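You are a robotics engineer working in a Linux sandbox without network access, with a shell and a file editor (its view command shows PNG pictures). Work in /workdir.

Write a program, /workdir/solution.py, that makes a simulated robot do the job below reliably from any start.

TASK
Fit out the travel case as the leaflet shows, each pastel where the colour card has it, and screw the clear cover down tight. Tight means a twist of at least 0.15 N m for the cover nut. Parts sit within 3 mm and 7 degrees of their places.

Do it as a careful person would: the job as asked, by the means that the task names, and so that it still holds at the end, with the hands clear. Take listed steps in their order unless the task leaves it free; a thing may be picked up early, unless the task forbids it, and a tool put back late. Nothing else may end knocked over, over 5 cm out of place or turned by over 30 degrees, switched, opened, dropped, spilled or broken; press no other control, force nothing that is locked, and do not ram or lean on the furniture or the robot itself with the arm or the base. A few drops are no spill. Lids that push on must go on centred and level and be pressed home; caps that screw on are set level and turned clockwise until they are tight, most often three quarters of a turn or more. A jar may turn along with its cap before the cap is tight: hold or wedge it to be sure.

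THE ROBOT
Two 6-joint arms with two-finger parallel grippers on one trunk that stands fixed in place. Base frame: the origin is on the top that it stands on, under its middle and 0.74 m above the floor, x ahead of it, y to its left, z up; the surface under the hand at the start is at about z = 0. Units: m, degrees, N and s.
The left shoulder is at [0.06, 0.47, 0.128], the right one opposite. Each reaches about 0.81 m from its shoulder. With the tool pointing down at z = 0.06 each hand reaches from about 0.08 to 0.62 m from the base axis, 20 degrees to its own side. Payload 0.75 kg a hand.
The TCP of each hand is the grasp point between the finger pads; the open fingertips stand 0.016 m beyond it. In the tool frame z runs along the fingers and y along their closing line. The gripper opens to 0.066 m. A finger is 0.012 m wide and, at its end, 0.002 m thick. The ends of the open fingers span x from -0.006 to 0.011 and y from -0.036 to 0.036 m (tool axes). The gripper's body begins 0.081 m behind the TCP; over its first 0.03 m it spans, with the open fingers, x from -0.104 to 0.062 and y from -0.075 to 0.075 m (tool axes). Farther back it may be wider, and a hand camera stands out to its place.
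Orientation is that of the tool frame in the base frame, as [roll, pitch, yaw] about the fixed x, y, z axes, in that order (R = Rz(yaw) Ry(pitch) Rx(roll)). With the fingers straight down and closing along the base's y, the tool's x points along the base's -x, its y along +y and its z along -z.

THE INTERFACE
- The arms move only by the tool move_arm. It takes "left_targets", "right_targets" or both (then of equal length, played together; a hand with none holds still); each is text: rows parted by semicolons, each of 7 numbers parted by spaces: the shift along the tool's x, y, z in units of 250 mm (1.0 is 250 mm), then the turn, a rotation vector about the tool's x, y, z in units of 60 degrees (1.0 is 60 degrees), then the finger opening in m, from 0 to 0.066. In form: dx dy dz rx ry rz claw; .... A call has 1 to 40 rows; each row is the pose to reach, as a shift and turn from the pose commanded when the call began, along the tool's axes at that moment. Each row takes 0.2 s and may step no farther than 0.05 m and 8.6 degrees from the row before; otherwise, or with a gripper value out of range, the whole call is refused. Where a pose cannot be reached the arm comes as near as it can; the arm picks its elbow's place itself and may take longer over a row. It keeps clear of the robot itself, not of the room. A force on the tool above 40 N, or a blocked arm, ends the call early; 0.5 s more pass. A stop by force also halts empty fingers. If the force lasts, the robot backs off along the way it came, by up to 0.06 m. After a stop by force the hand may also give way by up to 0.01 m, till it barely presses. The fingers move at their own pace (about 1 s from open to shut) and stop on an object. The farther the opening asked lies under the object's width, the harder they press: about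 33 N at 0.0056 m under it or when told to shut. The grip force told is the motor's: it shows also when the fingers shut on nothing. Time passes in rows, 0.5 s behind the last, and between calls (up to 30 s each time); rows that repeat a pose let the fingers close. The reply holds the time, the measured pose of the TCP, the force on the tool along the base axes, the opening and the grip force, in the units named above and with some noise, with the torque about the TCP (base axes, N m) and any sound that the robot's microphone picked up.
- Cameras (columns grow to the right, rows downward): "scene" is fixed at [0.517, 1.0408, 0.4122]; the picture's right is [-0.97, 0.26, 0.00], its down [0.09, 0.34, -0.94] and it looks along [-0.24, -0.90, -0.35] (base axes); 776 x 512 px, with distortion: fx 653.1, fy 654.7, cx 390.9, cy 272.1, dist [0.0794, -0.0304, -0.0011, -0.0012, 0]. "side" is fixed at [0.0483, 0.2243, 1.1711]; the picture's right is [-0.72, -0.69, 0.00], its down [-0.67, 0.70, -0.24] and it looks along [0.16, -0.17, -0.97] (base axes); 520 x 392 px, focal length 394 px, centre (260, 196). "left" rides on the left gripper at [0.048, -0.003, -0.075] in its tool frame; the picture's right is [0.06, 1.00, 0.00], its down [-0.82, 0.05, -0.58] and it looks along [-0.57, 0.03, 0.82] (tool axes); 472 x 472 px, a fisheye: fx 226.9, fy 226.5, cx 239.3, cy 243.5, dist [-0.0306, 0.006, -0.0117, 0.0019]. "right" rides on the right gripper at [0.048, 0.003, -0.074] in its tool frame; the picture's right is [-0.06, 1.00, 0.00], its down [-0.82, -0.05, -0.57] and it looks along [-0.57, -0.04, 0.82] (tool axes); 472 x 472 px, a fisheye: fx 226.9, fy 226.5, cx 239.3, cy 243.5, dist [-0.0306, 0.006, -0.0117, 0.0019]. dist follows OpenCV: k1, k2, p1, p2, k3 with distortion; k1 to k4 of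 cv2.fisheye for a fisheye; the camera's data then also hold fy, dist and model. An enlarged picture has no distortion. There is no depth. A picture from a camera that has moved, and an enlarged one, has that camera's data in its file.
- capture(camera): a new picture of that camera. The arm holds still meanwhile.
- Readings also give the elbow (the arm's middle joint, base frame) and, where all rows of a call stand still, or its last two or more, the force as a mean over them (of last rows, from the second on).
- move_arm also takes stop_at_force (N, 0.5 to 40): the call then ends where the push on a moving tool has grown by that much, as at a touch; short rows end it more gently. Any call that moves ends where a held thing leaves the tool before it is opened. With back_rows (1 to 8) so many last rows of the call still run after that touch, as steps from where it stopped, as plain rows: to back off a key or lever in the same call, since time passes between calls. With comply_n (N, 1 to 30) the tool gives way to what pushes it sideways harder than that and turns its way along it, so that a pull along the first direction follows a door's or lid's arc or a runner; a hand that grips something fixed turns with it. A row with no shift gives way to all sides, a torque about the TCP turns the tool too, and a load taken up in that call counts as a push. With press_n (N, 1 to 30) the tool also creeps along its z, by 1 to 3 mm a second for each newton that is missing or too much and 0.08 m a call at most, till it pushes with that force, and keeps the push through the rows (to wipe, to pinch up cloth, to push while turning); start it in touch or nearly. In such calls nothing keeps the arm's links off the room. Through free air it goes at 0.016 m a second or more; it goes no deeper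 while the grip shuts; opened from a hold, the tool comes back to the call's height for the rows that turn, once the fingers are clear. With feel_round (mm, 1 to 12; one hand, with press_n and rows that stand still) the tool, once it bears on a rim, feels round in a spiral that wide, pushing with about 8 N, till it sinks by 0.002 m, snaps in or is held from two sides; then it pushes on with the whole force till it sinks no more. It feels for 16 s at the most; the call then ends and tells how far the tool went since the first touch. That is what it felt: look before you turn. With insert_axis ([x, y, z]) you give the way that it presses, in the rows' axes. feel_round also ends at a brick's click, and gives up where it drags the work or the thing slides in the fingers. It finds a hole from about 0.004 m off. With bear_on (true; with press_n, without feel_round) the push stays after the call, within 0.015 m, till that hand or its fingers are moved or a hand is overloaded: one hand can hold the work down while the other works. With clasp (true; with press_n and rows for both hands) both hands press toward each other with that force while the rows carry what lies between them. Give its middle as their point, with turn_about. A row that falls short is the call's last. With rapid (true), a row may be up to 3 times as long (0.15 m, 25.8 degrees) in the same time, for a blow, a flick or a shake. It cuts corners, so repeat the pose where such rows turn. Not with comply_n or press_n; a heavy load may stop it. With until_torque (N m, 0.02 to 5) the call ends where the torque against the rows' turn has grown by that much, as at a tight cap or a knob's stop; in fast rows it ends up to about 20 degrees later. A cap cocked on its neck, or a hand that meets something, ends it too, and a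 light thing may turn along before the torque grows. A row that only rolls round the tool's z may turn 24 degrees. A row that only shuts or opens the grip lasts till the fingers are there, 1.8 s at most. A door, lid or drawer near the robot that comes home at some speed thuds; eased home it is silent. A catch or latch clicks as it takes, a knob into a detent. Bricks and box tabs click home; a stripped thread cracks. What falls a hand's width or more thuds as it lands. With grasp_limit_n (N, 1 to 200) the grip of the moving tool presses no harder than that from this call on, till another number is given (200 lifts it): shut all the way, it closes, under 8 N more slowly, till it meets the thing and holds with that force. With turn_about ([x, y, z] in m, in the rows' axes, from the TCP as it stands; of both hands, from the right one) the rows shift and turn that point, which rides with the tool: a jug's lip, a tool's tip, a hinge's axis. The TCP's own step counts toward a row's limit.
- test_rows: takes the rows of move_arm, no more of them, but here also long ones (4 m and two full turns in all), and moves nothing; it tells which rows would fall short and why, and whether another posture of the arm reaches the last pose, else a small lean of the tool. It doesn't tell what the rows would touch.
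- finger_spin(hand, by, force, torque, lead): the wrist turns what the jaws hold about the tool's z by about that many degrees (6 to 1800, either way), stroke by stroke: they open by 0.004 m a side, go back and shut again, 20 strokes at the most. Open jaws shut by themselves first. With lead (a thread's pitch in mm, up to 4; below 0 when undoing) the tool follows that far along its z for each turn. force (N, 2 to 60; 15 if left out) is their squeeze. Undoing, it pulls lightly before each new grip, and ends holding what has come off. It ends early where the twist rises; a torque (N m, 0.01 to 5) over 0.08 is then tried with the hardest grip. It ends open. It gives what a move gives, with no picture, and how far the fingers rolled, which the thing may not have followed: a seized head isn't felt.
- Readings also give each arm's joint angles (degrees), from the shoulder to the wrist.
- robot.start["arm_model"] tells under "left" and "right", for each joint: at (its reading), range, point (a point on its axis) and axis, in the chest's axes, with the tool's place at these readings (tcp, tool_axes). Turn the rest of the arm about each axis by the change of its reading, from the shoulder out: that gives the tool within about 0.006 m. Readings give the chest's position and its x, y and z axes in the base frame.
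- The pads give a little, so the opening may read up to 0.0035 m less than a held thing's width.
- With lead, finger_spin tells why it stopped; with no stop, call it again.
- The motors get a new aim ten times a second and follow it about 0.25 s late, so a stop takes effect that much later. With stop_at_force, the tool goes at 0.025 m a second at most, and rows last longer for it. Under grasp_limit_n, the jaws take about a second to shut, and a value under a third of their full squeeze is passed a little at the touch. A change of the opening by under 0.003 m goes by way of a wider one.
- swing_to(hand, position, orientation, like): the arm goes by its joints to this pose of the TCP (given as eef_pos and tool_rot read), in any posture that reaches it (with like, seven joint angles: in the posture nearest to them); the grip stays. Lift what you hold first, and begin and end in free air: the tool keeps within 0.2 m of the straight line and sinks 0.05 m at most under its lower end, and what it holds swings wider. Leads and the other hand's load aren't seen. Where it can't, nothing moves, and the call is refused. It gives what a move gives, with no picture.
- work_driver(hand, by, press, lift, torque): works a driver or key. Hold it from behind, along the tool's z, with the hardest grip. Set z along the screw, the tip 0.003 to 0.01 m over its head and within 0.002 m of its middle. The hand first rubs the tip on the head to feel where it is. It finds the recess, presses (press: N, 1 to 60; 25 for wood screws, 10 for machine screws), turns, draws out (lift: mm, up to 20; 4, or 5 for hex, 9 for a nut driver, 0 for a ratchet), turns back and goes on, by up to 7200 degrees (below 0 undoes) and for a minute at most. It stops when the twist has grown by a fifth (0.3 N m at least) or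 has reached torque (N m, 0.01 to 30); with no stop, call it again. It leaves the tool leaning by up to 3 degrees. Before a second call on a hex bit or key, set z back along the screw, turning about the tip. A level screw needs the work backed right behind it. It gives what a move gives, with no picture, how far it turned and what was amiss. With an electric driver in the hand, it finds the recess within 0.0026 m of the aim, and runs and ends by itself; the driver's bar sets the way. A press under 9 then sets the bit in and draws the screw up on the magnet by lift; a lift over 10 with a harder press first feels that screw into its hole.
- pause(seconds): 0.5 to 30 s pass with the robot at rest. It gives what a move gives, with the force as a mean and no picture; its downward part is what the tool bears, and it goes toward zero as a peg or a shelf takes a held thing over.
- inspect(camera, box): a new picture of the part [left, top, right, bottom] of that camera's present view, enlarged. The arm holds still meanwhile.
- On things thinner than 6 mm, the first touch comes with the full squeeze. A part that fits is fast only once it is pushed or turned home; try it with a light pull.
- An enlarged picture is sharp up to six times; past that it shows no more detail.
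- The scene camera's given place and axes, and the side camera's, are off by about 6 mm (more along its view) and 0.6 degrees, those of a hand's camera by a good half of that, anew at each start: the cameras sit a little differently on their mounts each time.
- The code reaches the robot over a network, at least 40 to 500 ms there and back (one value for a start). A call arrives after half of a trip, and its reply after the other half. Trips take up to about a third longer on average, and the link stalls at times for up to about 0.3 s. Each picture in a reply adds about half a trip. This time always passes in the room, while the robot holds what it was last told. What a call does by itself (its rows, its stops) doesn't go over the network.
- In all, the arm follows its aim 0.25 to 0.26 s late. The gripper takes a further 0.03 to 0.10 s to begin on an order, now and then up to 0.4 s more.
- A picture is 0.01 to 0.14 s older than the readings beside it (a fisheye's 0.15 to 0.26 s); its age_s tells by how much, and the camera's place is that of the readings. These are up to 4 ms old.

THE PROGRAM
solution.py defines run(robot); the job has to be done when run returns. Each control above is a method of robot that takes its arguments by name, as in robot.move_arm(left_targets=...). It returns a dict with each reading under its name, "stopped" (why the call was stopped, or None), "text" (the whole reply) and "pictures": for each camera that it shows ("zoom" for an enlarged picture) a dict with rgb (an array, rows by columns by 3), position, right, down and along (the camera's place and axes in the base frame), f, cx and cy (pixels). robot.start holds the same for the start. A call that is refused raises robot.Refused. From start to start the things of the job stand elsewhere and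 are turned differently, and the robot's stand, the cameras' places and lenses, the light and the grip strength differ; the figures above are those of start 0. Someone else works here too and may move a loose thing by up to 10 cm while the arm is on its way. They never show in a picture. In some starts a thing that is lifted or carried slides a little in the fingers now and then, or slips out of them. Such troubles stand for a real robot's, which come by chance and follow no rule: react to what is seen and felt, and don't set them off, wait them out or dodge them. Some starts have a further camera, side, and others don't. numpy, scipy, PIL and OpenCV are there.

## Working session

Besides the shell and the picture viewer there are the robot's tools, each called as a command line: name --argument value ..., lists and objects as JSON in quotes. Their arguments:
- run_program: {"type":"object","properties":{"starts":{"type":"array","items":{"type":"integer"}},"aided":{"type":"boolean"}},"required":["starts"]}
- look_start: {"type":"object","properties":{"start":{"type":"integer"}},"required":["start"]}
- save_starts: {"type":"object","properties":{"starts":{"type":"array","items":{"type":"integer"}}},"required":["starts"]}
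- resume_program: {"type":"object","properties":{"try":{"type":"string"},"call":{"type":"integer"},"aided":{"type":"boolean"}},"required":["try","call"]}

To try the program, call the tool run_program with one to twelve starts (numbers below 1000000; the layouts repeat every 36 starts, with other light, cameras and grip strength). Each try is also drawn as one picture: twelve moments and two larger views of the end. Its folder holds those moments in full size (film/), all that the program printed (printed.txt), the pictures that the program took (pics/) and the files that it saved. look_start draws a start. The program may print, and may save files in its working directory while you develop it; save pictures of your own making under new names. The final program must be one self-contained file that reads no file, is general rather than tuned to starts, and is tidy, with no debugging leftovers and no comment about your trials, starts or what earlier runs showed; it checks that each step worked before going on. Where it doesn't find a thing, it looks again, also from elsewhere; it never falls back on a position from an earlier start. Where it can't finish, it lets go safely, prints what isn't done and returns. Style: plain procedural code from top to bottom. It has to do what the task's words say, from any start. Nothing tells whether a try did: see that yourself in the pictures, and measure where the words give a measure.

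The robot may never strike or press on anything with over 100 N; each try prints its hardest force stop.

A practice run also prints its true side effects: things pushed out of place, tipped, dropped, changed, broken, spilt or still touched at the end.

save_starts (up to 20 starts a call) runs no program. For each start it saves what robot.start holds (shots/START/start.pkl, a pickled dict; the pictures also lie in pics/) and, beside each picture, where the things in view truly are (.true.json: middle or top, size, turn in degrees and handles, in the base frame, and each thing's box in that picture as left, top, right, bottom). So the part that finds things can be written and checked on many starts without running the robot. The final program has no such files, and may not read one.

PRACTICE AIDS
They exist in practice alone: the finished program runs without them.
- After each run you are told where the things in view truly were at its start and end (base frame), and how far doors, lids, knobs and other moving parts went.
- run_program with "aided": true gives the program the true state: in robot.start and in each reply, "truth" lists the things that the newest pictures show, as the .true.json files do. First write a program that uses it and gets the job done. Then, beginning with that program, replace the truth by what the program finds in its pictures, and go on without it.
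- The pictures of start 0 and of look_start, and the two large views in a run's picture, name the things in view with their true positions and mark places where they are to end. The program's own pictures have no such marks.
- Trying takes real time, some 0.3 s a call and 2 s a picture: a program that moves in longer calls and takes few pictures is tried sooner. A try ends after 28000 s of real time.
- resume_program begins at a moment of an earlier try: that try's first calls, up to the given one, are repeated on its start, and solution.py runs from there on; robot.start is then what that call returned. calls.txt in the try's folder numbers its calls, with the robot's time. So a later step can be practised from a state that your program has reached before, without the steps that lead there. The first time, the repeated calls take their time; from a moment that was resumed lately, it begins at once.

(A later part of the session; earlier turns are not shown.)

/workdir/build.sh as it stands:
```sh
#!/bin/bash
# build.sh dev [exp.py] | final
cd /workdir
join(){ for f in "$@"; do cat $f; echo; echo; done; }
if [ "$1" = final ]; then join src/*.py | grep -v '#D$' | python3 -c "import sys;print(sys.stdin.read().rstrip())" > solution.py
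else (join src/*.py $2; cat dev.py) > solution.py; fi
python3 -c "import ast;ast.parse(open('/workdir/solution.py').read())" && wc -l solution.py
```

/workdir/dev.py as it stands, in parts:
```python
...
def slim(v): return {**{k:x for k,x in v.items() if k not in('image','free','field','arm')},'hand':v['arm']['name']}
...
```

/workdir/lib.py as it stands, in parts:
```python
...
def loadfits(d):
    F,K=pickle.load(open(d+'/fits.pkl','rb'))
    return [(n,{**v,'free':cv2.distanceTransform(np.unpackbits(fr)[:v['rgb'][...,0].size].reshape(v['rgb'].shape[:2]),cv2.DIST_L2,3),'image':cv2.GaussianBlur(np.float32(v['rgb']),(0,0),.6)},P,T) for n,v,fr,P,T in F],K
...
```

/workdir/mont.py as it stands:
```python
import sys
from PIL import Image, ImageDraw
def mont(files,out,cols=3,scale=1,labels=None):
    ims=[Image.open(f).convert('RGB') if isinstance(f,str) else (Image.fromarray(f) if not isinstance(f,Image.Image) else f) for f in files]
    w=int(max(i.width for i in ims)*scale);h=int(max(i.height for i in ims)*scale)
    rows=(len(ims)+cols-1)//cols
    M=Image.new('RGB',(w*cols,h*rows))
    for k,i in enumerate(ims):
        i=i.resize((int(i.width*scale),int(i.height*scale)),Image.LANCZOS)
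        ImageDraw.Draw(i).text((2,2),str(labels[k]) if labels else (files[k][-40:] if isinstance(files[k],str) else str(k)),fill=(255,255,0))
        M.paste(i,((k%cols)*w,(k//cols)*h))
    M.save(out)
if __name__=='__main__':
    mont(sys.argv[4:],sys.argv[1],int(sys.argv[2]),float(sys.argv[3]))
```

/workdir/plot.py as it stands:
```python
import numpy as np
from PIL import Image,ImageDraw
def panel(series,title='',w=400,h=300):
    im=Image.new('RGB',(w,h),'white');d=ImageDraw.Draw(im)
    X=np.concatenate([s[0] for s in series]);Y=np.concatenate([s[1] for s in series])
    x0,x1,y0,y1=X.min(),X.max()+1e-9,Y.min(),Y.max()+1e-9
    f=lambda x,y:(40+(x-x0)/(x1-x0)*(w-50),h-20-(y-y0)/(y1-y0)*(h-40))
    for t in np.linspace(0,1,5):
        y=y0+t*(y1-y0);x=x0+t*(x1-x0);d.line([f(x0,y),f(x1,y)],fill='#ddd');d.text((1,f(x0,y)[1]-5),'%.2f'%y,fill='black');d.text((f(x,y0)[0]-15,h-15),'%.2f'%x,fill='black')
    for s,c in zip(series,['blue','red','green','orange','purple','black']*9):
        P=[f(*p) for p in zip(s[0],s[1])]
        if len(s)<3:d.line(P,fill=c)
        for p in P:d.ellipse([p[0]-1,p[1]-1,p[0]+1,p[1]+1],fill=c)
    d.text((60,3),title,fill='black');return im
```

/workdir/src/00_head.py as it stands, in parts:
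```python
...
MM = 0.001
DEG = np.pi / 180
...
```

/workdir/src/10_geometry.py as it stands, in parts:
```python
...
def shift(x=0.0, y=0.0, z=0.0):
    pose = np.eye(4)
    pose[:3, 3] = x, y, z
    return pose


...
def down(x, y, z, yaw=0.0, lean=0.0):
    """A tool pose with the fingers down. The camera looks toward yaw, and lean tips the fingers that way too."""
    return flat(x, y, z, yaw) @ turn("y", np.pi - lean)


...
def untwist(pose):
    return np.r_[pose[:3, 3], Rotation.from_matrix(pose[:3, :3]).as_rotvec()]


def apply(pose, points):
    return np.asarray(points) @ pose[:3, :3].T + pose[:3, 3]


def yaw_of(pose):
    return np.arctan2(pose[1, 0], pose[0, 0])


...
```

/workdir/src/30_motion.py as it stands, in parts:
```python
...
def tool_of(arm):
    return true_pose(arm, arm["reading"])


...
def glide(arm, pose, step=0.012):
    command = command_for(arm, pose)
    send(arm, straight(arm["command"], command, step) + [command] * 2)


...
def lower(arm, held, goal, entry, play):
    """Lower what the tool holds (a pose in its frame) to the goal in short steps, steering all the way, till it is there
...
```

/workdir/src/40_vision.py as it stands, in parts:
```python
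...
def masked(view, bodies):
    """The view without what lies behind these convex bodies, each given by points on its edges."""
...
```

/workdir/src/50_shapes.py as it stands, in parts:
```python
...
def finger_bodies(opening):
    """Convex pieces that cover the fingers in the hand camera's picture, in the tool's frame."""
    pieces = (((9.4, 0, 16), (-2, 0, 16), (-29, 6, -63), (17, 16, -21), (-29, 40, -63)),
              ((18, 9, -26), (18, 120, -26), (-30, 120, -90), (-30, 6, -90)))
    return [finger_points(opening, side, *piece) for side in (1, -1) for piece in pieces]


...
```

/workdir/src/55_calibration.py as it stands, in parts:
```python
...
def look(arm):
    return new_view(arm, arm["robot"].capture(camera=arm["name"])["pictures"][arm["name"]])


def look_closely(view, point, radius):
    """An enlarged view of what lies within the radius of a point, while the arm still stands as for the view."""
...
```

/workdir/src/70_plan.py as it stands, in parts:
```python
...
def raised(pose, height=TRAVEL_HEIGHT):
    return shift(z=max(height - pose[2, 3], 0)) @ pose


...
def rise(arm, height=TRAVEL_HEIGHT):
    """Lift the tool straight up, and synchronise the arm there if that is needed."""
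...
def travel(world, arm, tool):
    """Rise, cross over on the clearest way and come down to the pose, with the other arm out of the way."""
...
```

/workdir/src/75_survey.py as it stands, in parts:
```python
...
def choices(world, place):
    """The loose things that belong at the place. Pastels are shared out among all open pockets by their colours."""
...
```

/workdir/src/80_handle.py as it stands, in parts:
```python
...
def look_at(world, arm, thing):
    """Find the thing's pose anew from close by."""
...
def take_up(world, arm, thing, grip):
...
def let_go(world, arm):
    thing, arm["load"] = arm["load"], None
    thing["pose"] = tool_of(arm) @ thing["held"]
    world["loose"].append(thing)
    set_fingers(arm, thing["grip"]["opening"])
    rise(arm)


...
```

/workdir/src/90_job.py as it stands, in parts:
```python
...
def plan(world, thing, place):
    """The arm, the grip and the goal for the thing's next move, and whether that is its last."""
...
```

View /workdir/v/a.png

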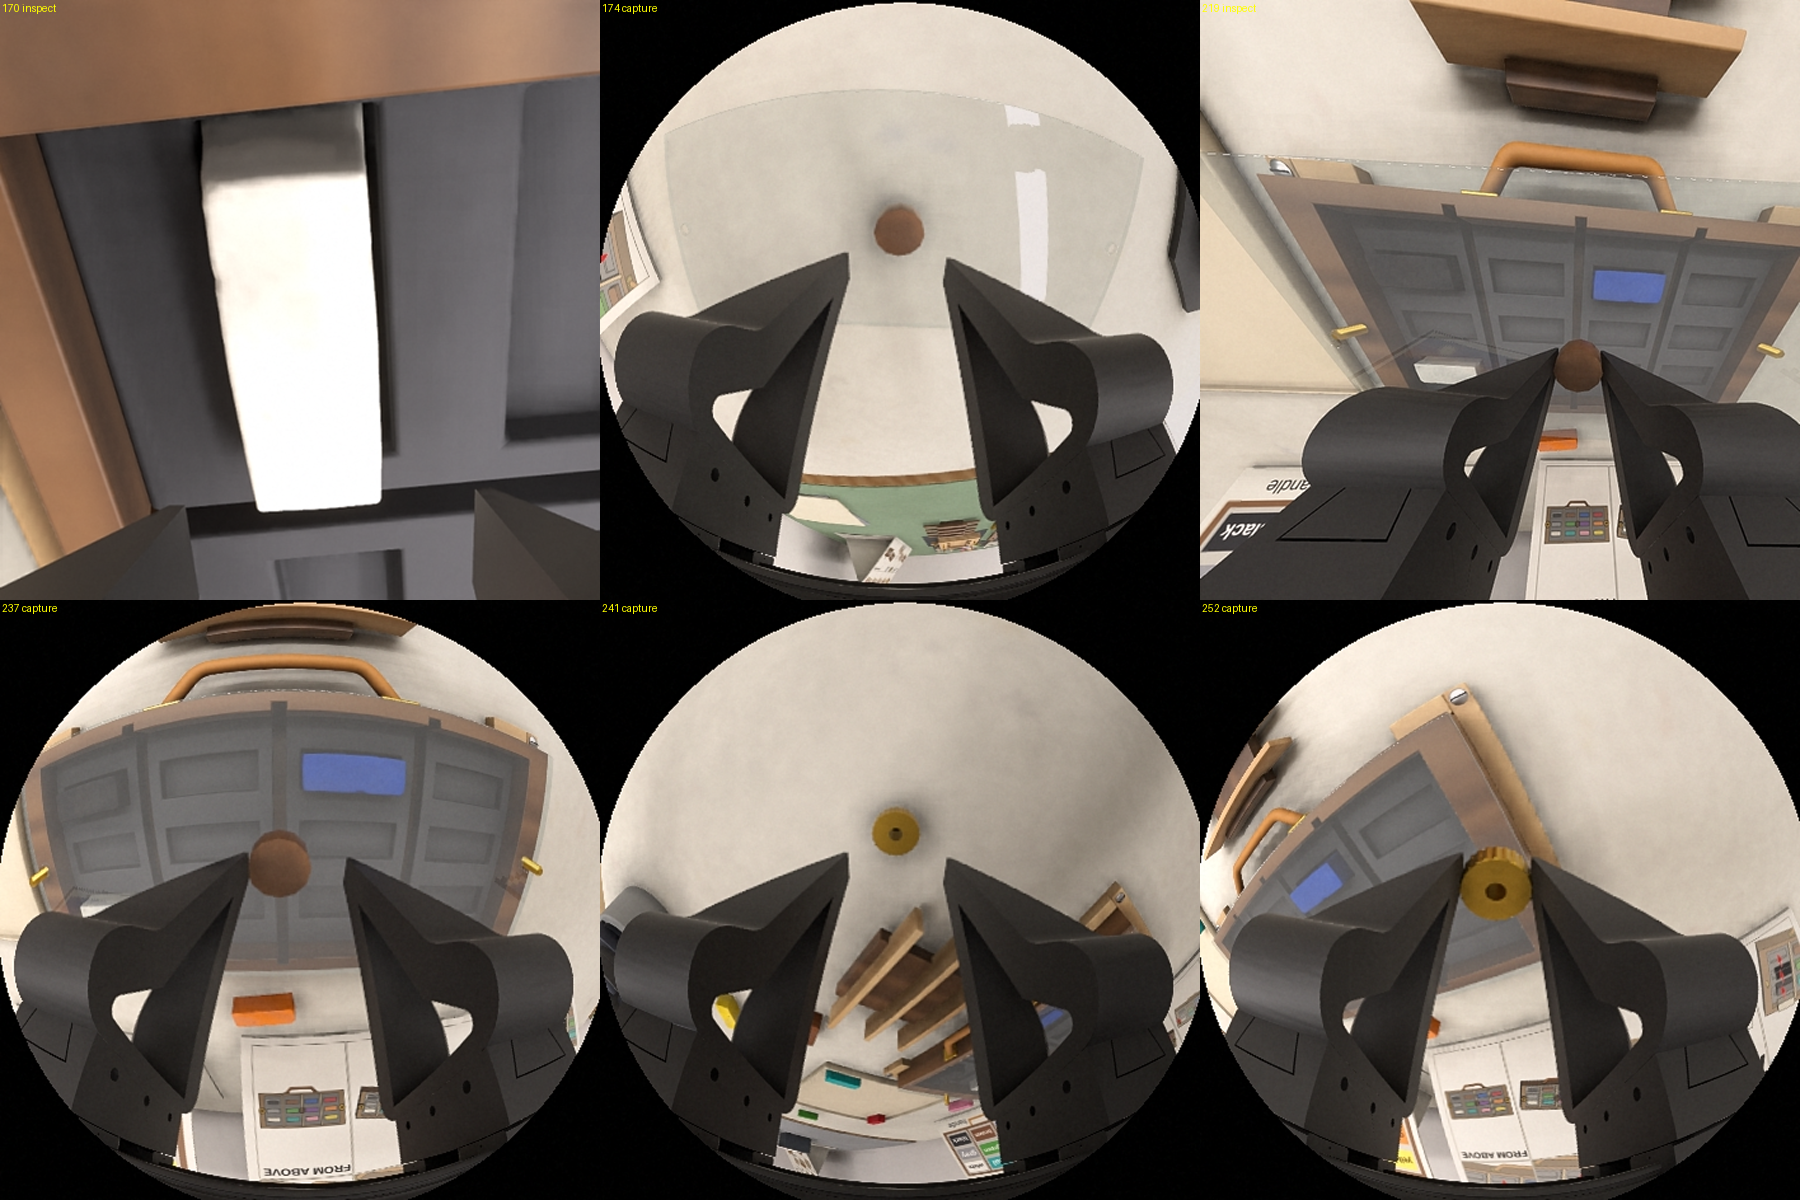

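```bash
cd /workdir && cat > exp.py <<'E'
_lp=list_places
SUB=(15,16,17)
def list_places():
    P=_lp();return [P[i] for i in SUB]
_ts0=take_stock
def take_stock(world,views):
    td=world['to do'];world['to do']=[p for p in _lp() if p['name'] not in world['fitted']];_ts0(world,views);world['to do']=td
def shots(tag,arm,pose):
    v=look(arm)
    if pose is None: pose=v['tool']@arm['load']['held']
    Z=[v]+[look_closely(v,apply(pose,np.array(p)*MM),r*MM) for p,r in (((138.5,0,1.5),22),((-138.5,0,1.5),22),((0,0,15),22))]
    KEEP.setdefault('cov',[]).append((tag,pose,[slim(z) for z in Z]))
def advance(world,place):
    if place['kind']!='cover': return True
    thing=choices(world,place)[0]
    arm, grip, goal, last = plan(world, thing, place)
    arm["opening"] = grip["opening"]
    travel(world, arm, raised(thing["pose"] @ grip["tool"], 0.075))
    look_at(world, arm, thing)
    shots('before',arm,thing['pose'])
    take_up(world, arm, thing, grip)
    shots('gripped',arm,None)
    rise(arm,.06);glide(arm,tool_of(arm))
    shots('lifted',arm,None)
    travel(world, arm, shift(z=28*MM) @ goal @ inv(thing["held"]))
    shots('hover',arm,None)
    KEEP['case']=world['case']
    o=[a for a in world['arms'] if a is not arm][0]
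    arm['robot'].capture(camera='scene')
    travel(world, arm, shift(z=18 * MM) @ thing['pose'] @ inv(thing["held"]))
    shots('back',arm,None)
    lower(arm, thing["held"], thing['pose'], 2 * MM, 3 * MM)
    let_go(world, arm)
    travel(world,arm,thing['pose']@down(0,0,.04,yaw_of(grip['tool'])+np.pi,-25*DEG)@shift(-.01,0,-.0))
    shots('knob',arm,thing['pose'])
    return True
E
./build.sh dev exp.py
```

```text
1332 solution.py
```

run_program --starts '[0,3,5,18,24,31]' --aided true

```text
start 0: the program ran to its end; ended at 164 s after 100 calls; force stops 0; side effects: none; picture: runs/019_start0/film.png
truly, at the start (base frame, m): case divider middle [0.196, 0.1, 0.015], turned 0.0 degrees; case divider middle [0.23, 0.1, 0.015], turned 0.0 degrees; case divider middle [0.264, 0.1, 0.015], turned 0.0 degrees; yellow half stick middle [0.561, 0.019, 0.008], turned 74.0 degrees; orange half stick middle [0.168, -0.309, 0.008], turned -111.0 degrees; red half stick middle [0.49, -0.204, 0.008], turned -102.0 degrees; pink half stick middle [0.494, -0.292, 0.008], turned -10.0 degrees; purple half stick middle [0.143, 0.161, 0.008], turned 84.0 degrees; blue half stick middle [0.325, -0.266, 0.012], turned -77.0 degrees; teal half stick middle [0.496, -0.099, 0.008], turned -132.0 degrees; green half stick middle [0.397, -0.412, 0.008], turned 96.0 degrees; brown half stick middle [0.132, -0.104, 0.008], turned 31.0 degrees; white half stick middle [0.243, -0.042, 0.008], turned 173.0 degrees; grey half stick middle [0.397, -0.294, 0.012], turned 73.0 degrees; black half stick middle [0.182, -0.178, 0.008], turned 30.0 degrees; clear case cover middle [0.294, 0.458, 0.011], turned -86.0 degrees
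truly, at the end (base frame, m): case divider middle [0.196, 0.1, 0.015], turned 0.0 degrees; case divider middle [0.23, 0.1, 0.015], turned 0.0 degrees; case divider middle [0.264, 0.1, 0.015], turned 0.0 degrees; yellow half stick middle [0.561, 0.019, 0.008], turned 74.0 degrees; orange half stick middle [0.168, -0.309, 0.008], turned -111.0 degrees; red half stick middle [0.49, -0.204, 0.008], turned -102.0 degrees; pink half stick middle [0.494, -0.292, 0.008], turned -10.0 degrees; purple half stick middle [0.143, 0.161, 0.008], turned 84.0 degrees; blue half stick middle [0.325, -0.266, 0.012], turned -77.0 degrees; teal half stick middle [0.496, -0.099, 0.008], turned -132.0 degrees; green half stick middle [0.397, -0.412, 0.008], turned 96.0 degrees; brown half stick middle [0.132, -0.104, 0.008], turned 31.0 degrees; white half stick middle [0.243, -0.042, 0.008], turned 173.0 degrees; grey half stick middle [0.397, -0.294, 0.012], turned 73.0 degrees; black half stick middle [0.182, -0.178, 0.008], turned 30.0 degrees; clear case cover middle [0.293, 0.458, 0.011], turned -86.0 degrees

start 3: the program ran to its end; ended at 179 s after 90 calls; force stops 1, the hardest at 40 N; side effects: case cover is still touched; picture: runs/019_start3/film.png
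truly, at the start (base frame, m): case divider middle [0.196, 0.1, 0.015], turned 0.0 degrees; case divider middle [0.23, 0.1, 0.015], turned 0.0 degrees; case divider middle [0.264, 0.1, 0.015], turned 0.0 degrees; yellow half stick middle [0.075, 0.166, 0.008], turned 163.0 degrees; orange half stick middle [0.453, -0.349, 0.008], turned -164.0 degrees; red half stick middle [0.51, -0.299, 0.008], turned -4.0 degrees; pink half stick middle [0.124, 0.022, 0.008], turned 42.0 degrees; purple half stick middle [0.375, -0.293, 0.012], turned -42.0 degrees; blue half stick middle [0.505, -0.18, 0.008], turned 88.0 degrees; teal half stick middle [0.468, -0.092, 0.008], turned -31.0 degrees; green half stick middle [0.403, -0.41, 0.008], turned 121.0 degrees; brown half stick middle [0.302, -0.139, 0.012], turned -68.0 degrees; white half stick middle [0.091, -0.111, 0.008], turned -177.0 degrees; grey half stick middle [0.182, -0.249, 0.008], turned -58.0 degrees; black half stick middle [0.407, -0.192, 0.012], turned -152.0 degrees; clear case cover middle [0.299, 0.473, 0.011], turned 177.0 degrees
truly, at the end (base frame, m): case divider middle [0.196, 0.1, 0.015], turned 0.0 degrees; case divider middle [0.23, 0.1, 0.015], turned 0.0 degrees; case divider middle [0.264, 0.1, 0.015], turned 0.0 degrees; yellow half stick middle [0.075, 0.166, 0.008], turned 163.0 degrees; orange half stick middle [0.453, -0.349, 0.008], turned -164.0 degrees; red half stick middle [0.51, -0.299, 0.008], turned -4.0 degrees; pink half stick middle [0.124, 0.022, 0.008], turned 42.0 degrees; purple half stick middle [0.375, -0.293, 0.012], turned -42.0 degrees; blue half stick middle [0.505, -0.18, 0.008], turned 88.0 degrees; teal half stick middle [0.468, -0.092, 0.008], turned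 -31.0 degrees; green half stick middle [0.403, -0.41, 0.008], turned 121.0 degrees; brown half stick middle [0.302, -0.139, 0.012], turned -68.0 degrees; white half stick middle [0.091, -0.111, 0.008], turned -177.0 degrees; grey half stick middle [0.182, -0.249, 0.008], turned -58.0 degrees; black half stick middle [0.407, -0.192, 0.012], turned -152.0 degrees; clear case cover middle [0.324, 0.445, 0.21], turned 92.0 degrees
Not done: the cover (stopped in row 6 (left hand): the force on the tool passed its limit at 40 N (the readings are from after the stop); the commanded pose is now the measured one).

start 5: the program ran to its end; ended at 167 s after 99 calls; force stops 0; side effects: none; picture: runs/019_start5/film.png
truly, at the start (base frame, m): case divider middle [0.196, 0.1, 0.015], turned 0.0 degrees; case divider middle [0.23, 0.1, 0.015], turned 0.0 degrees; case divider middle [0.264, 0.1, 0.015], turned 0.0 degrees; yellow half stick middle [0.176, -0.198, 0.008], turned -147.0 degrees; orange half stick middle [0.443, -0.42, 0.008], turned -119.0 degrees; red half stick middle [0.108, 0.051, 0.008], turned 124.0 degrees; pink half stick middle [0.357, -0.366, 0.008], turned 165.0 degrees; purple half stick middle [0.278, -0.406, 0.008], turned 72.0 degrees; blue half stick middle [0.303, -0.191, 0.012], turned -50.0 degrees; teal half stick middle [0.506, -0.064, 0.008], turned -15.0 degrees; green half stick middle [0.203, -0.333, 0.008], turned -83.0 degrees; brown half stick middle [0.523, -0.117, 0.008], turned -65.0 degrees; white half stick middle [0.114, -0.012, 0.008], turned -96.0 degrees; grey half stick middle [0.498, -0.311, 0.008], turned -150.0 degrees; black half stick middle [0.44, -0.139, 0.012], turned 96.0 degrees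; clear case cover middle [0.344, 0.398, 0.011], turned 0.0 degrees
truly, at the end (base frame, m): case divider middle [0.196, 0.1, 0.015], turned 0.0 degrees; case divider middle [0.23, 0.1, 0.015], turned 0.0 degrees; case divider middle [0.264, 0.1, 0.015], turned 0.0 degrees; yellow half stick middle [0.176, -0.198, 0.008], turned -147.0 degrees; orange half stick middle [0.443, -0.42, 0.008], turned -119.0 degrees; red half stick middle [0.108, 0.051, 0.008], turned 124.0 degrees; pink half stick middle [0.357, -0.366, 0.008], turned 165.0 degrees; purple half stick middle [0.278, -0.406, 0.008], turned 72.0 degrees; blue half stick middle [0.303, -0.191, 0.012], turned -50.0 degrees; teal half stick middle [0.506, -0.064, 0.008], turned -15.0 degrees; green half stick middle [0.203, -0.333, 0.008], turned -83.0 degrees; brown half stick middle [0.523, -0.117, 0.008], turned -65.0 degrees; white half stick middle [0.114, -0.012, 0.008], turned -96.0 degrees; grey half stick middle [0.498, -0.311, 0.008], turned -150.0 degrees; black half stick middle [0.44, -0.139, 0.012], turned 96.0 degrees; clear case cover middle [0.343, 0.398, 0.011], turned 0.0 degrees

start 18: the program ran to its end; ended at 171 s after 102 calls; force stops 0; side effects: none; picture: runs/019_start18/film.png
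truly, at the start (base frame, m): case divider middle [0.196, 0.1, 0.015], turned 0.0 degrees; case divider middle [0.23, 0.1, 0.015], turned 0.0 degrees; case divider middle [0.264, 0.1, 0.015], turned 0.0 degrees; yellow half stick middle [0.422, -0.301, 0.012], turned -69.0 degrees; orange half stick middle [0.426, -0.384, 0.008], turned -153.0 degrees; red half stick middle [0.266, -0.26, 0.012], turned 119.0 degrees; pink half stick middle [0.523, -0.35, 0.008], turned 77.0 degrees; purple half stick middle [0.3, -0.388, 0.008], turned -69.0 degrees; blue half stick middle [0.151, -0.054, 0.008], turned 74.0 degrees; teal half stick middle [0.12, -0.347, 0.008], turned -78.0 degrees; green half stick middle [0.201, -0.08, 0.008], turned 76.0 degrees; brown half stick middle [0.2, -0.302, 0.008], turned -126.0 degrees; white half stick middle [0.099, -0.211, 0.008], turned -116.0 degrees; grey half stick middle [0.518, -0.094, 0.008], turned -76.0 degrees; black half stick middle [0.493, -0.208, 0.008], turned -126.0 degrees; clear case cover middle [0.298, 0.45, 0.011], turned -57.0 degrees
truly, at the end (base frame, m): case divider middle [0.196, 0.1, 0.015], turned 0.0 degrees; case divider middle [0.23, 0.1, 0.015], turned 0.0 degrees; case divider middle [0.264, 0.1, 0.015], turned 0.0 degrees; yellow half stick middle [0.422, -0.301, 0.012], turned -69.0 degrees; orange half stick middle [0.426, -0.384, 0.008], turned -153.0 degrees; red half stick middle [0.266, -0.26, 0.012], turned 119.0 degrees; pink half stick middle [0.523, -0.35, 0.008], turned 77.0 degrees; purple half stick middle [0.3, -0.388, 0.008], turned -69.0 degrees; blue half stick middle [0.151, -0.054, 0.008], turned 74.0 degrees; teal half stick middle [0.12, -0.347, 0.008], turned -78.0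 degrees; green half stick middle [0.201, -0.08, 0.008], turned 76.0 degrees; brown half stick middle [0.2, -0.302, 0.008], turned -126.0 degrees; white half stick middle [0.099, -0.211, 0.008], turned -116.0 degrees; grey half stick middle [0.518, -0.094, 0.008], turned -76.0 degrees; black half stick middle [0.493, -0.208, 0.008], turned -126.0 degrees; clear case cover middle [0.298, 0.45, 0.011], turned -60.0 degrees

start 24: the program ran to its end; ended at 180 s after 99 calls; force stops 0; side effects: none; picture: runs/019_start24/film.png
truly, at the start (base frame, m): case divider middle [0.196, 0.1, 0.015], turned 0.0 degrees; case divider middle [0.23, 0.1, 0.015], turned 0.0 degrees; case divider middle [0.264, 0.1, 0.015], turned 0.0 degrees; yellow half stick middle [0.257, -0.302, 0.012], turned 79.0 degrees; orange half stick middle [0.297, -0.313, 0.012], turned -72.0 degrees; red half stick middle [0.496, -0.118, 0.008], turned 121.0 degrees; pink half stick middle [0.371, -0.395, 0.008], turned -180.0 degrees; purple half stick middle [0.394, -0.166, 0.012], turned -134.0 degrees; blue half stick middle [0.29, -0.41, 0.008], turned 8.0 degrees; teal half stick middle [0.49, -0.269, 0.008], turned 10.0 degrees; green half stick middle [0.067, -0.127, 0.008], turned 38.0 degrees; brown half stick middle [0.145, -0.09, 0.008], turned 94.0 degrees; white half stick middle [0.208, -0.225, 0.008], turned -12.0 degrees; grey half stick middle [0.472, -0.365, 0.008], turned -88.0 degrees; black half stick middle [0.359, -0.268, 0.012], turned 141.0 degrees; clear case cover middle [0.32, 0.465, 0.011], turned 36.0 degrees
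truly, at the end (base frame, m): case divider middle [0.196, 0.1, 0.015], turned 0.0 degrees; case divider middle [0.23, 0.1, 0.015], turned 0.0 degrees; case divider middle [0.264, 0.1, 0.015], turned 0.0 degrees; yellow half stick middle [0.257, -0.302, 0.012], turned 79.0 degrees; orange half stick middle [0.297, -0.313, 0.012], turned -72.0 degrees; red half stick middle [0.496, -0.118, 0.008], turned 121.0 degrees; pink half stick middle [0.371, -0.395, 0.008], turned -180.0 degrees; purple half stick middle [0.394, -0.166, 0.012], turned -134.0 degrees; blue half stick middle [0.29, -0.41, 0.008], turned 8.0 degrees; teal half stick middle [0.49, -0.269, 0.008], turned 10.0 degrees; green half stick middle [0.067, -0.127, 0.008], turned 38.0 degrees; brown half stick middle [0.145, -0.09, 0.008], turned 94.0 degrees; white half stick middle [0.208, -0.225, 0.008], turned -12.0 degrees; grey half stick middle [0.472, -0.365, 0.008], turned -88.0 degrees; black half stick middle [0.359, -0.268, 0.012], turned 141.0 degrees; clear case cover middle [0.319, 0.465, 0.011], turned 32.0 degrees

start 31: the program ran to its end; ended at 173 s after 100 calls; force stops 0; side effects: none; picture: runs/019_start31/film.png
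truly, at the start (base frame, m): case divider middle [0.146, 0.15, 0.015], turned 0.0 degrees; case divider middle [0.18, 0.15, 0.015], turned 0.0 degrees; case divider middle [0.214, 0.15, 0.015], turned 0.0 degrees; yellow half stick middle [0.349, -0.224, 0.012], turned 113.0 degrees; orange half stick middle [0.299, -0.126, 0.012], turned -156.0 degrees; red half stick middle [0.432, -0.288, 0.008], turned 7.0 degrees; pink half stick middle [0.238, -0.076, 0.012], turned -61.0 degrees; purple half stick middle [0.471, 0.097, 0.008], turned 88.0 degrees; blue half stick middle [0.103, -0.299, 0.008], turned 17.0 degrees; teal half stick middle [0.283, -0.23, 0.012], turned -159.0 degrees; green half stick middle [0.255, -0.375, 0.008], turned 32.0 degrees; brown half stick middle [0.492, -0.334, 0.008], turned 0.0 degrees; white half stick middle [0.211, -0.216, 0.012], turned 78.0 degrees; grey half stick middle [0.082, 0.177, 0.008], turned -142.0 degrees; black half stick middle [0.433, -0.089, 0.008], turned -15.0 degrees; clear case cover middle [0.267, 0.488, 0.011], turned 104.0 degrees
truly, at the end (base frame, m): case divider middle [0.146, 0.15, 0.015], turned 0.0 degrees; case divider middle [0.18, 0.15, 0.015], turned 0.0 degrees; case divider middle [0.214, 0.15, 0.015], turned 0.0 degrees; yellow half stick middle [0.349, -0.224, 0.012], turned 113.0 degrees; orange half stick middle [0.299, -0.126, 0.012], turned -156.0 degrees; red half stick middle [0.432, -0.288, 0.008], turned 7.0 degrees; pink half stick middle [0.238, -0.076, 0.012], turned -61.0 degrees; purple half stick middle [0.471, 0.097, 0.008], turned 88.0 degrees; blue half stick middle [0.103, -0.299, 0.008], turned 17.0 degrees; teal half stick middle [0.283, -0.23, 0.012], turned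 -159.0 degrees; green half stick middle [0.255, -0.375, 0.008], turned 32.0 degrees; brown half stick middle [0.492, -0.334, 0.008], turned 0.0 degrees; white half stick middle [0.211, -0.216, 0.012], turned 78.0 degrees; grey half stick middle [0.082, 0.177, 0.008], turned -142.0 degrees; black half stick middle [0.433, -0.089, 0.008], turned -15.0 degrees; clear case cover middle [0.267, 0.488, 0.011], turned 104.0 degrees
```

```bash
cd /workdir && tail -12 runs/019_start3/dbg.txt | tr -s ' '| cut -c1-200; grep -h travel runs/019_start*/dbg.txt | awk '$1>75' | tr '\n' ';'; cat >> lib.py <<'E'
def plain(v):
    rgb=v['rgb'];rows,columns=np.indices(rgb.shape[:2]);field=np.pad(np.ones_like(rows)[1:-1,1:-1],1)>0
    if v.get('model')=='fisheye': field&=(np.hypot(columns-v['cx'],rows-v['cy'])<1.04*v['f'])&(rows<.87*len(rgb))
    return masked({**v,'free':field,'image':cv2.GaussianBlur(np.float32(rgb),(0,0),.6)},[apply(v['tool'],b) for b in finger_bodies(v['opening'])])
def stretch(im):
    im=np.float32(im);g=im.mean(2);m=g>.5*np.percentile(g,80);lo,hi=np.percentile(g[m],[1,99]);return np.uint8(np.clip((im-im[m].mean(0)+g[m].mean()-lo)/(hi-lo+8)*220+20,0,255))
E
python3 - <<'E'
from lib import *
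I=[];T=[]
for s in (0,5,24):
    F,K=loadfits('runs/019_start%d'%s)
    C={t:Z for t,p,Z in K['cov']}
    for t,i in (('before',1),('lifted',2),('hover',1),('hover',2),('knob',3)):
        im=C[t][i]['rgb'];I.append(cv2.resize(im,(380,380),interpolation=cv2.INTER_AREA));T.append('%d %s %d'%(s,t,i))
mont(I,'v/a.png',5,1,T)
E
```

```text
58 lower [ 1.17 0.23 -8.44] 0.02 1.95 -1.6
59 lower [-0.54 0.21 -4.92] 0.06 2.19 -5.1
60 lower [ 0.58 0.25 -1.72] -0.0 2.36 -8.3
61 lower [ 0.07 0.61 -0.31] 0.01 2.21 -9.7
62 width 0.0222
73 travel left gap 15 0 16
80 travel left gap 17 0 15
85 lower [-15.13 -2.23 -25.77] 0.33 7.76 23.8
86 lower [-14.81 -2.11 -24.56] 0.37 13.14 22.6
87 STOPPED stopped in row 6 (left hand): the force on the tool passed its limit at 40 N (the readings are from after the stop); the commanded pose is now the measured one
87 TROUBLE stopped in row 6 (left hand): the force on the tool passed its limit at 40 N (the readings are from after the stop); the commanded pose is now the measured one
90 real time 139 cpu 23
81 travel left gap 19 0 14;93 travel left gap 69 0 4;80 travel left gap 18 0 14;95 travel left gap 66 0 4;80 travel left gap 14 2 22;92 travel left gap 68 0 4;80 travel left gap 17 0 15;81 travel left gap 20 0 14;93 travel left gap 69 0 4;80 travel left gap 16 0 13;92 travel left gap 67 0 4;
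```

View /workdir/v/a.png

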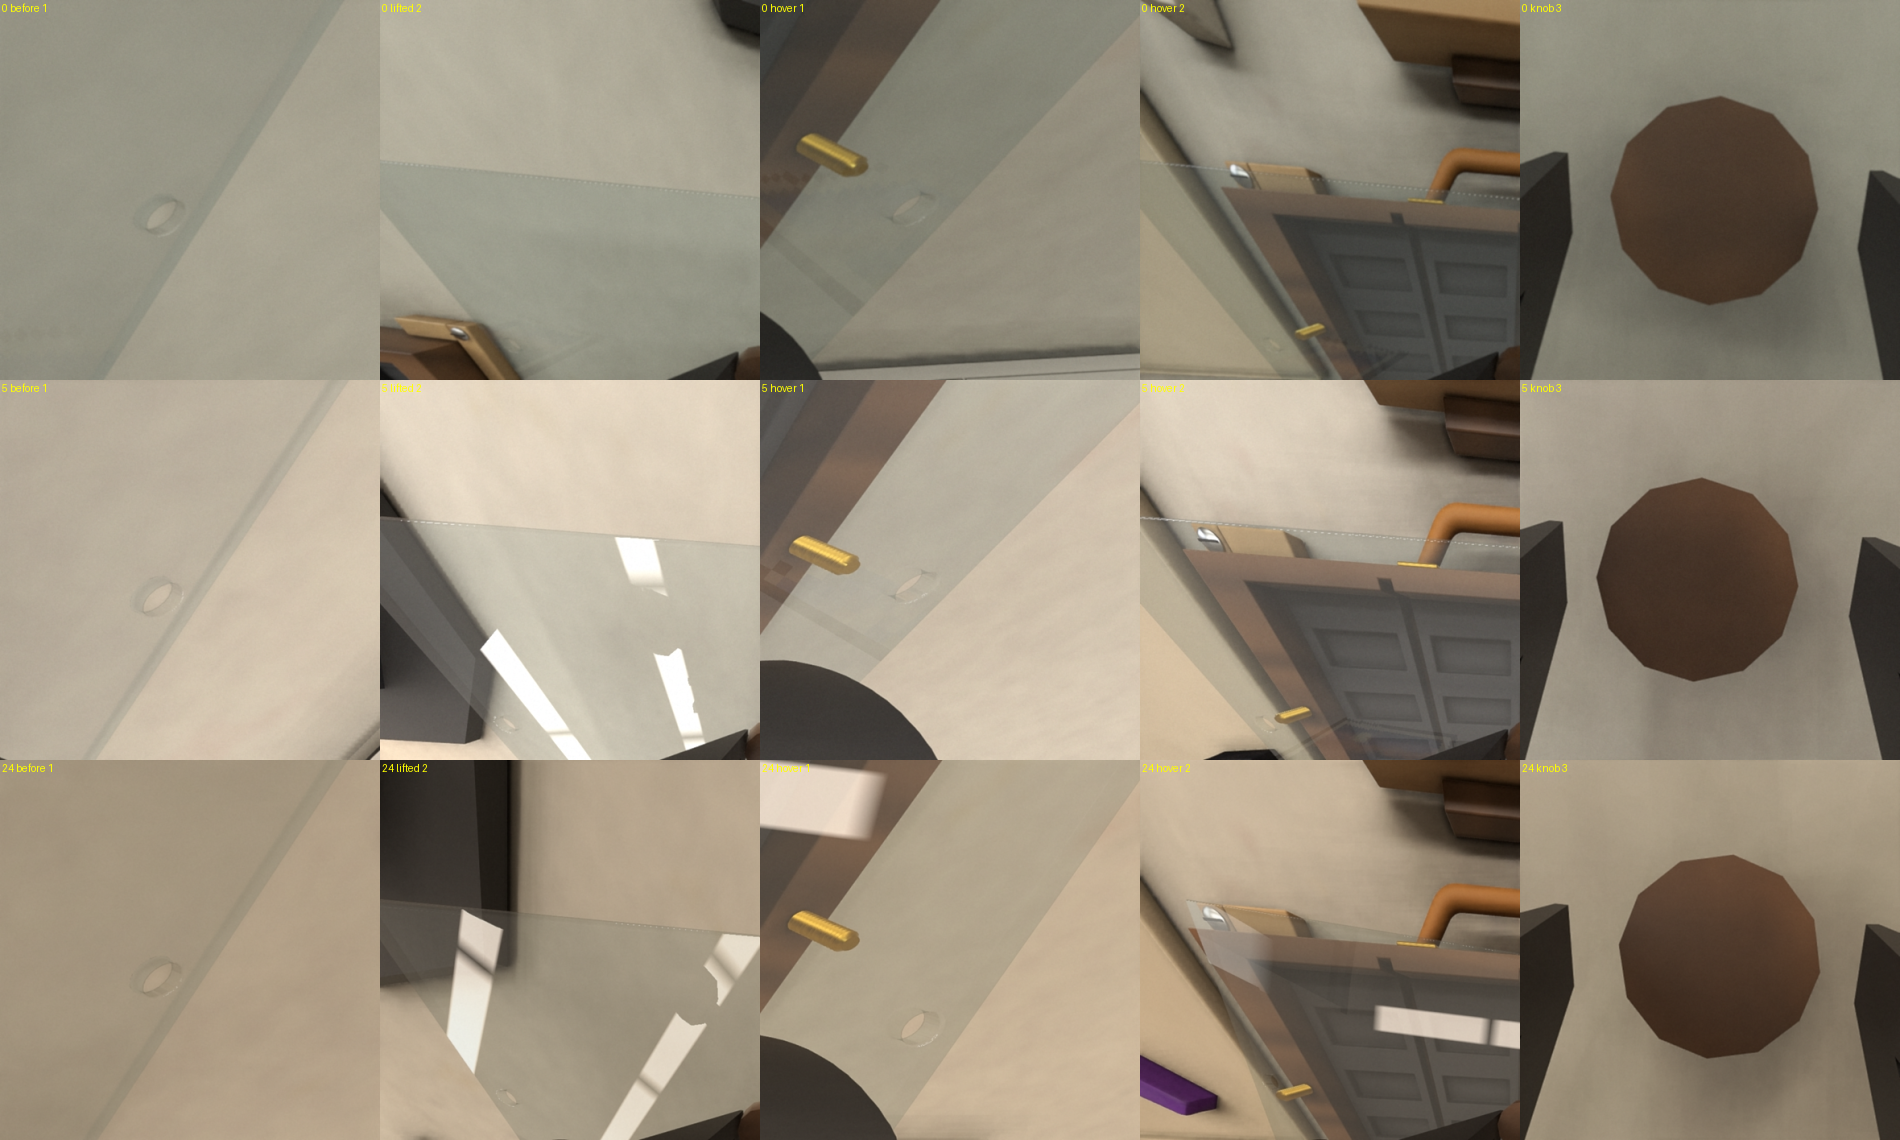

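View /workdir/runs/019_start3/film.png

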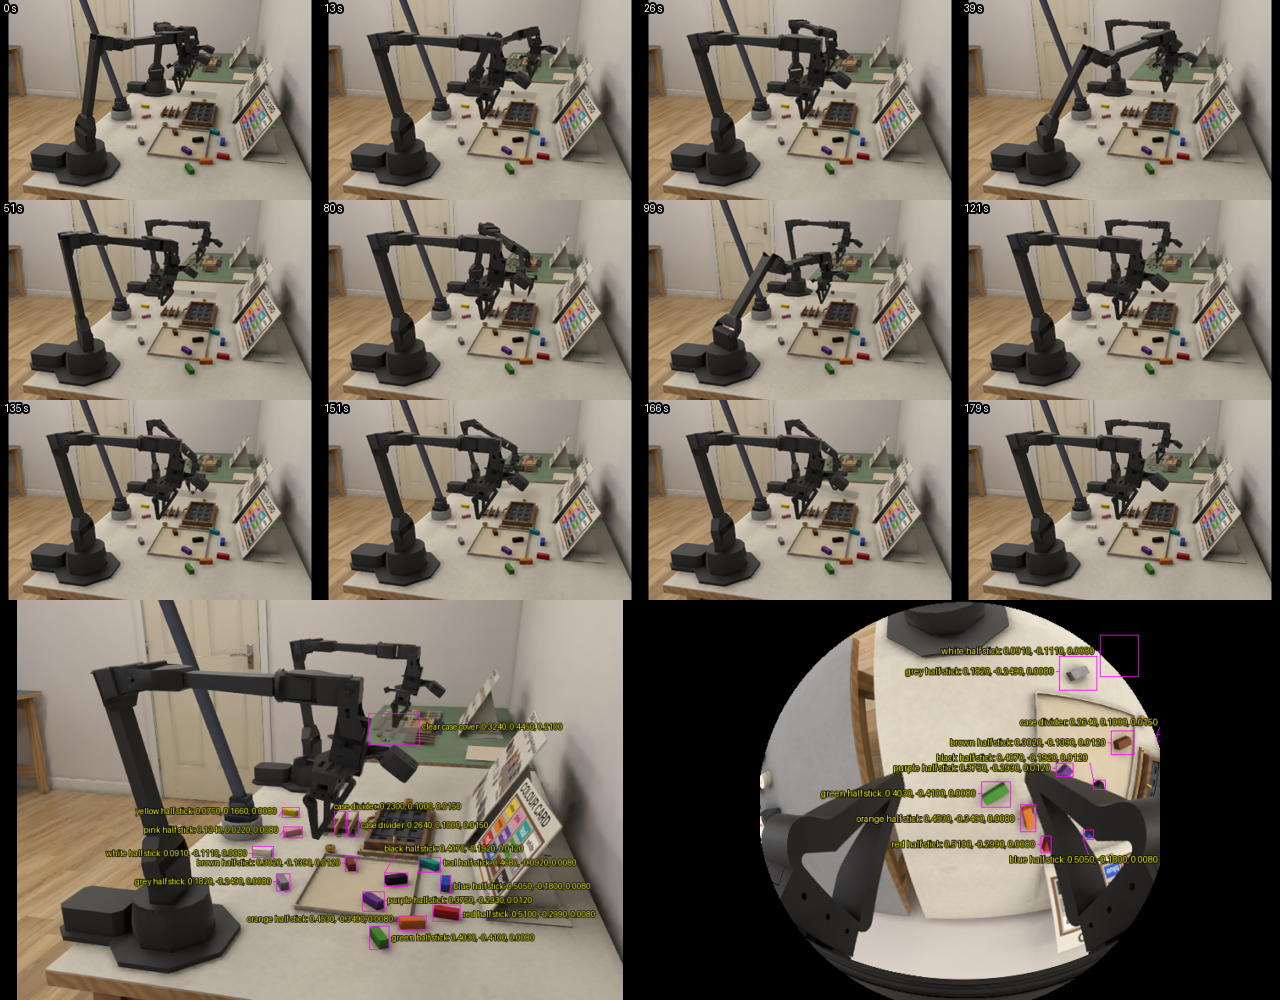

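```bash
cd /workdir && python3 - <<'E'
from lib import *
L=pickle.load(open('runs/019_start3/log.pkl','rb'))
for i,(n,k,r) in enumerate(L):
    if i>=60 and not isinstance(r,str):
        t=[x for x in r.get('truth',[]) if 'cover' in x['name']] if isinstance(r.get('truth'),list) else r.get('truth')
        if n=='move_arm': print(i,r['left_eef_pos'],r['left_tool_rot'],r['left_force'],r['left_torque'],r['left_joint angles'],r['left_grip_width'],[a for a in r if 'short' in a or 'reach' in a])
        elif n=='capture': print(i,str(t)[:200])
print(L[80][2]['text'][-400:]);print(L[86][2]['text'][-400:])
F,K=loadfits('runs/019_start3')
print([ (t,untwist(p)*U) for t,p,Z in K['cov']])
I=[Z[i]['rgb'] for t,p,Z in K['cov'] for i in (0,) ]+[K['cov'][-1][2][i]['rgb'] for i in (1,2)]+[K['cov'][0][2][i]['rgb'] for i in (2,)]
mont(I,'v/a.png',4,1,['']*8)
E
```

```text
60 [0.2986, 0.4744, 0.025] [-179.1, -2.8, -91.1] [0.5, 0.9, 1.8] [0.04, 0.06, -0.06] [-3.4, -7.4, 0.0, 141.4, 4.0, 45.4, 82.6] 0.0331 []
61 [0.2991, 0.4741, 0.0236] [-179.1, -2.8, -91.1] [-0.1, 0.1, 2.3] [0.05, 0.0, -0.04] [-3.4, -7.0, 0.0, 141.5, 4.1, 44.9, 82.6] 0.0331 []
62 [0.2984, 0.4742, 0.0229] [-179.4, -2.8, -91.1] [-0.8, 1.5, 1.9] [-0.02, -0.22, -0.03] [-3.4, -6.9, 0.0, 141.5, 4.0, 45.0, 82.6] 0.0222 []
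63 [{'name': 'clear case cover', 'centre': [0.298, 0.473, 0.011], 'size': [0.295, 0.137, 0.022], 'yaw': 177.0, 'tilt': 0, 'foot_top_z': [0.0, 0.022]}]
67 [0.2921, 0.4734, 0.0594] [178.8, -3.1, -91.2] [-0.7, -0.3, -9.8] [-0.05, -0.54, -0.05] [-3.4, -12.5, 0.0, 138.2, 3.6, 55.8, 83.2] 0.0226 []
68 [0.2911, 0.4735, 0.0584] [178.3, -3.1, -91.2] [-0.6, 0.2, -1.6] [0.06, -0.1, -0.04] [-3.4, -12.3, 0.0, 138.2, 3.6, 56.1, 83.3] 0.0226 []
69 [{'name': 'clear case cover', 'centre': [0.29, 0.474, 0.046], 'size': [0.295, 0.137, 0.022], 'yaw': 177.0, 'tilt': 2, 'foot_top_z': [0.03, 0.062]}]
73 [0.2848, 0.4727, 0.0837] [176.6, -3.4, -91.3] [-2.0, 0.2, -13.1] [-0.09, -0.8, 0.01] [-3.4, -15.4, 0.0, 135.5, 3.5, 63.7, 83.5] 0.0249 []
74 [0.3884, 0.1005, 0.0779] [-177.5, -2.4, -178.5] [-0.1, 0.0, 0.6] [0.12, 0.08, 0.1] [46.9, 30.6, 0.0, 74.7, 3.6, 74.6, 47.5] 0.0226 []
75 [{'name': 'clear case cover', 'centre': [0.388, 0.1, 0.065], 'size': [0.295, 0.137, 0.022], 'yaw': 91.0, 'tilt': 6, 'foot_top_z': [0.039, 0.092]}]
79 [{'name': 'clear case cover', 'centre': [0.388, 0.1, 0.065], 'size': [0.295, 0.137, 0.022], 'yaw': 91.0, 'tilt': 6, 'foot_top_z': [0.038, 0.091]}]
80 [0.3857, 0.1032, 0.083] [-178.6, -3.4, -178.7] [-1.3, 1.3, -4.4] [-0.07, -0.03, 0.03] [47.0, 30.6, 0.0, 73.6, 3.6, 77.1, 47.4] 0.0226 []
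81 [0.3131, 0.4758, 0.0487] [-176.4, -2.3, -91.7] [14.7, 0.6, 7.9] [0.02, 0.86, -0.14] [-3.4, -10.2, 0.0, 138.5, 3.6, 48.3, 82.7] 0.0239 []
82 [{'name': 'clear case cover', 'centre': [0.313, 0.475, 0.037], 'size': [0.295, 0.137, 0.022], 'yaw': 177.0, 'tilt': 10, 'foot_top_z': [0.0, 0.073]}]
86 [0.3121, 0.476, 0.0475] [-174.6, -2.1, -91.7] [23.3, 4.9, 13.2] [0.0, 1.19, -0.33] [-3.3, -11.3, 0.0, 140.0, 3.6, 46.1, 82.6] 0.0241 []
87 [0.3134, 0.4752, 0.0546] [-171.3, -1.6, -91.7] [4.3, -0.4, 1.7] [-0.1, 0.47, 0.04] [-3.0, -14.0, 0.0, 141.3, 3.4, 44.3, 83.1] 0.0241 []
88 [0.311, 0.4757, 0.0889] [-172.3, -1.6, -91.9] [4.0, 0.9, -6.3] [0.03, -0.36, -0.06] [-3.1, -18.4, 0.0, 137.2, 2.8, 53.7, 83.6] 0.0224 []
90 [0.3287, 0.4408, 0.2213] [-176.3, -11.2, 179.1] [0.7, -1.2, -4.8] [0.0, -0.08, 0.08] [3.2, -9.6, 0.0, 102.8, 4.2, 97.9, 2.7] 0.0222 []
[-177.1, -13.2, 177.5]
right_force: [0.4, 1.0, -1.6]
right_torque: [-0.04, 0.01, -0.05]
right_grip_width: 0.0659
right_grasp_force: 0.1
right_joint angles: [3.9, -9.9, 0.0, 102.4, -1.5, 100.9, 5.9]
right_elbow: [0.067, -0.47, 0.434]
left joints allow a turn about the tool's z of: [220.0, -120.0]
chest position: [-0.0001, -0.0, 0.1279]
chest axes: [[1.0, 0.0, 0.0], [0.0, 1.0, 0.0], [0.0, 0.0, 1.0]]
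 [-0.1, 0.3, 0.4]
right_mean force: [0.34, 0.15, 0.2]
right_torque: [-0.03, 0.01, -0.06]
right_grip_width: 0.0659
right_grasp_force: 0.0
right_joint angles: [3.9, -9.9, 0.0, 102.4, -1.5, 100.9, 5.9]
right_elbow: [0.067, -0.47, 0.434]
left joints allow a turn about the tool's z of: [260.0, -90.0]
chest position: [-0.0001, -0.0, 0.1279]
chest axes: [[1.0, 0.0, 0.0], [0.0, 1.0, 0.0], [0.0, 0.0, 1.0]]
[('before', array([296.89, 477.31,   0.35,   0.  ,   0.  , 177.  ])), ('gripped', array([296.03, 477.36,   0.36,   0.55,   0.41, 176.98])), ('lifted', array([288.02, 478.38,  36.07,   4.13,   0.15, 177.25])), ('hover', array([389.66, 106.58,  54.81,   0.38,  -0.12,  91.23])), ('back', array([312.02, 479.54,  26.13,  -4.06,  -0.54, 176.62]))]
```

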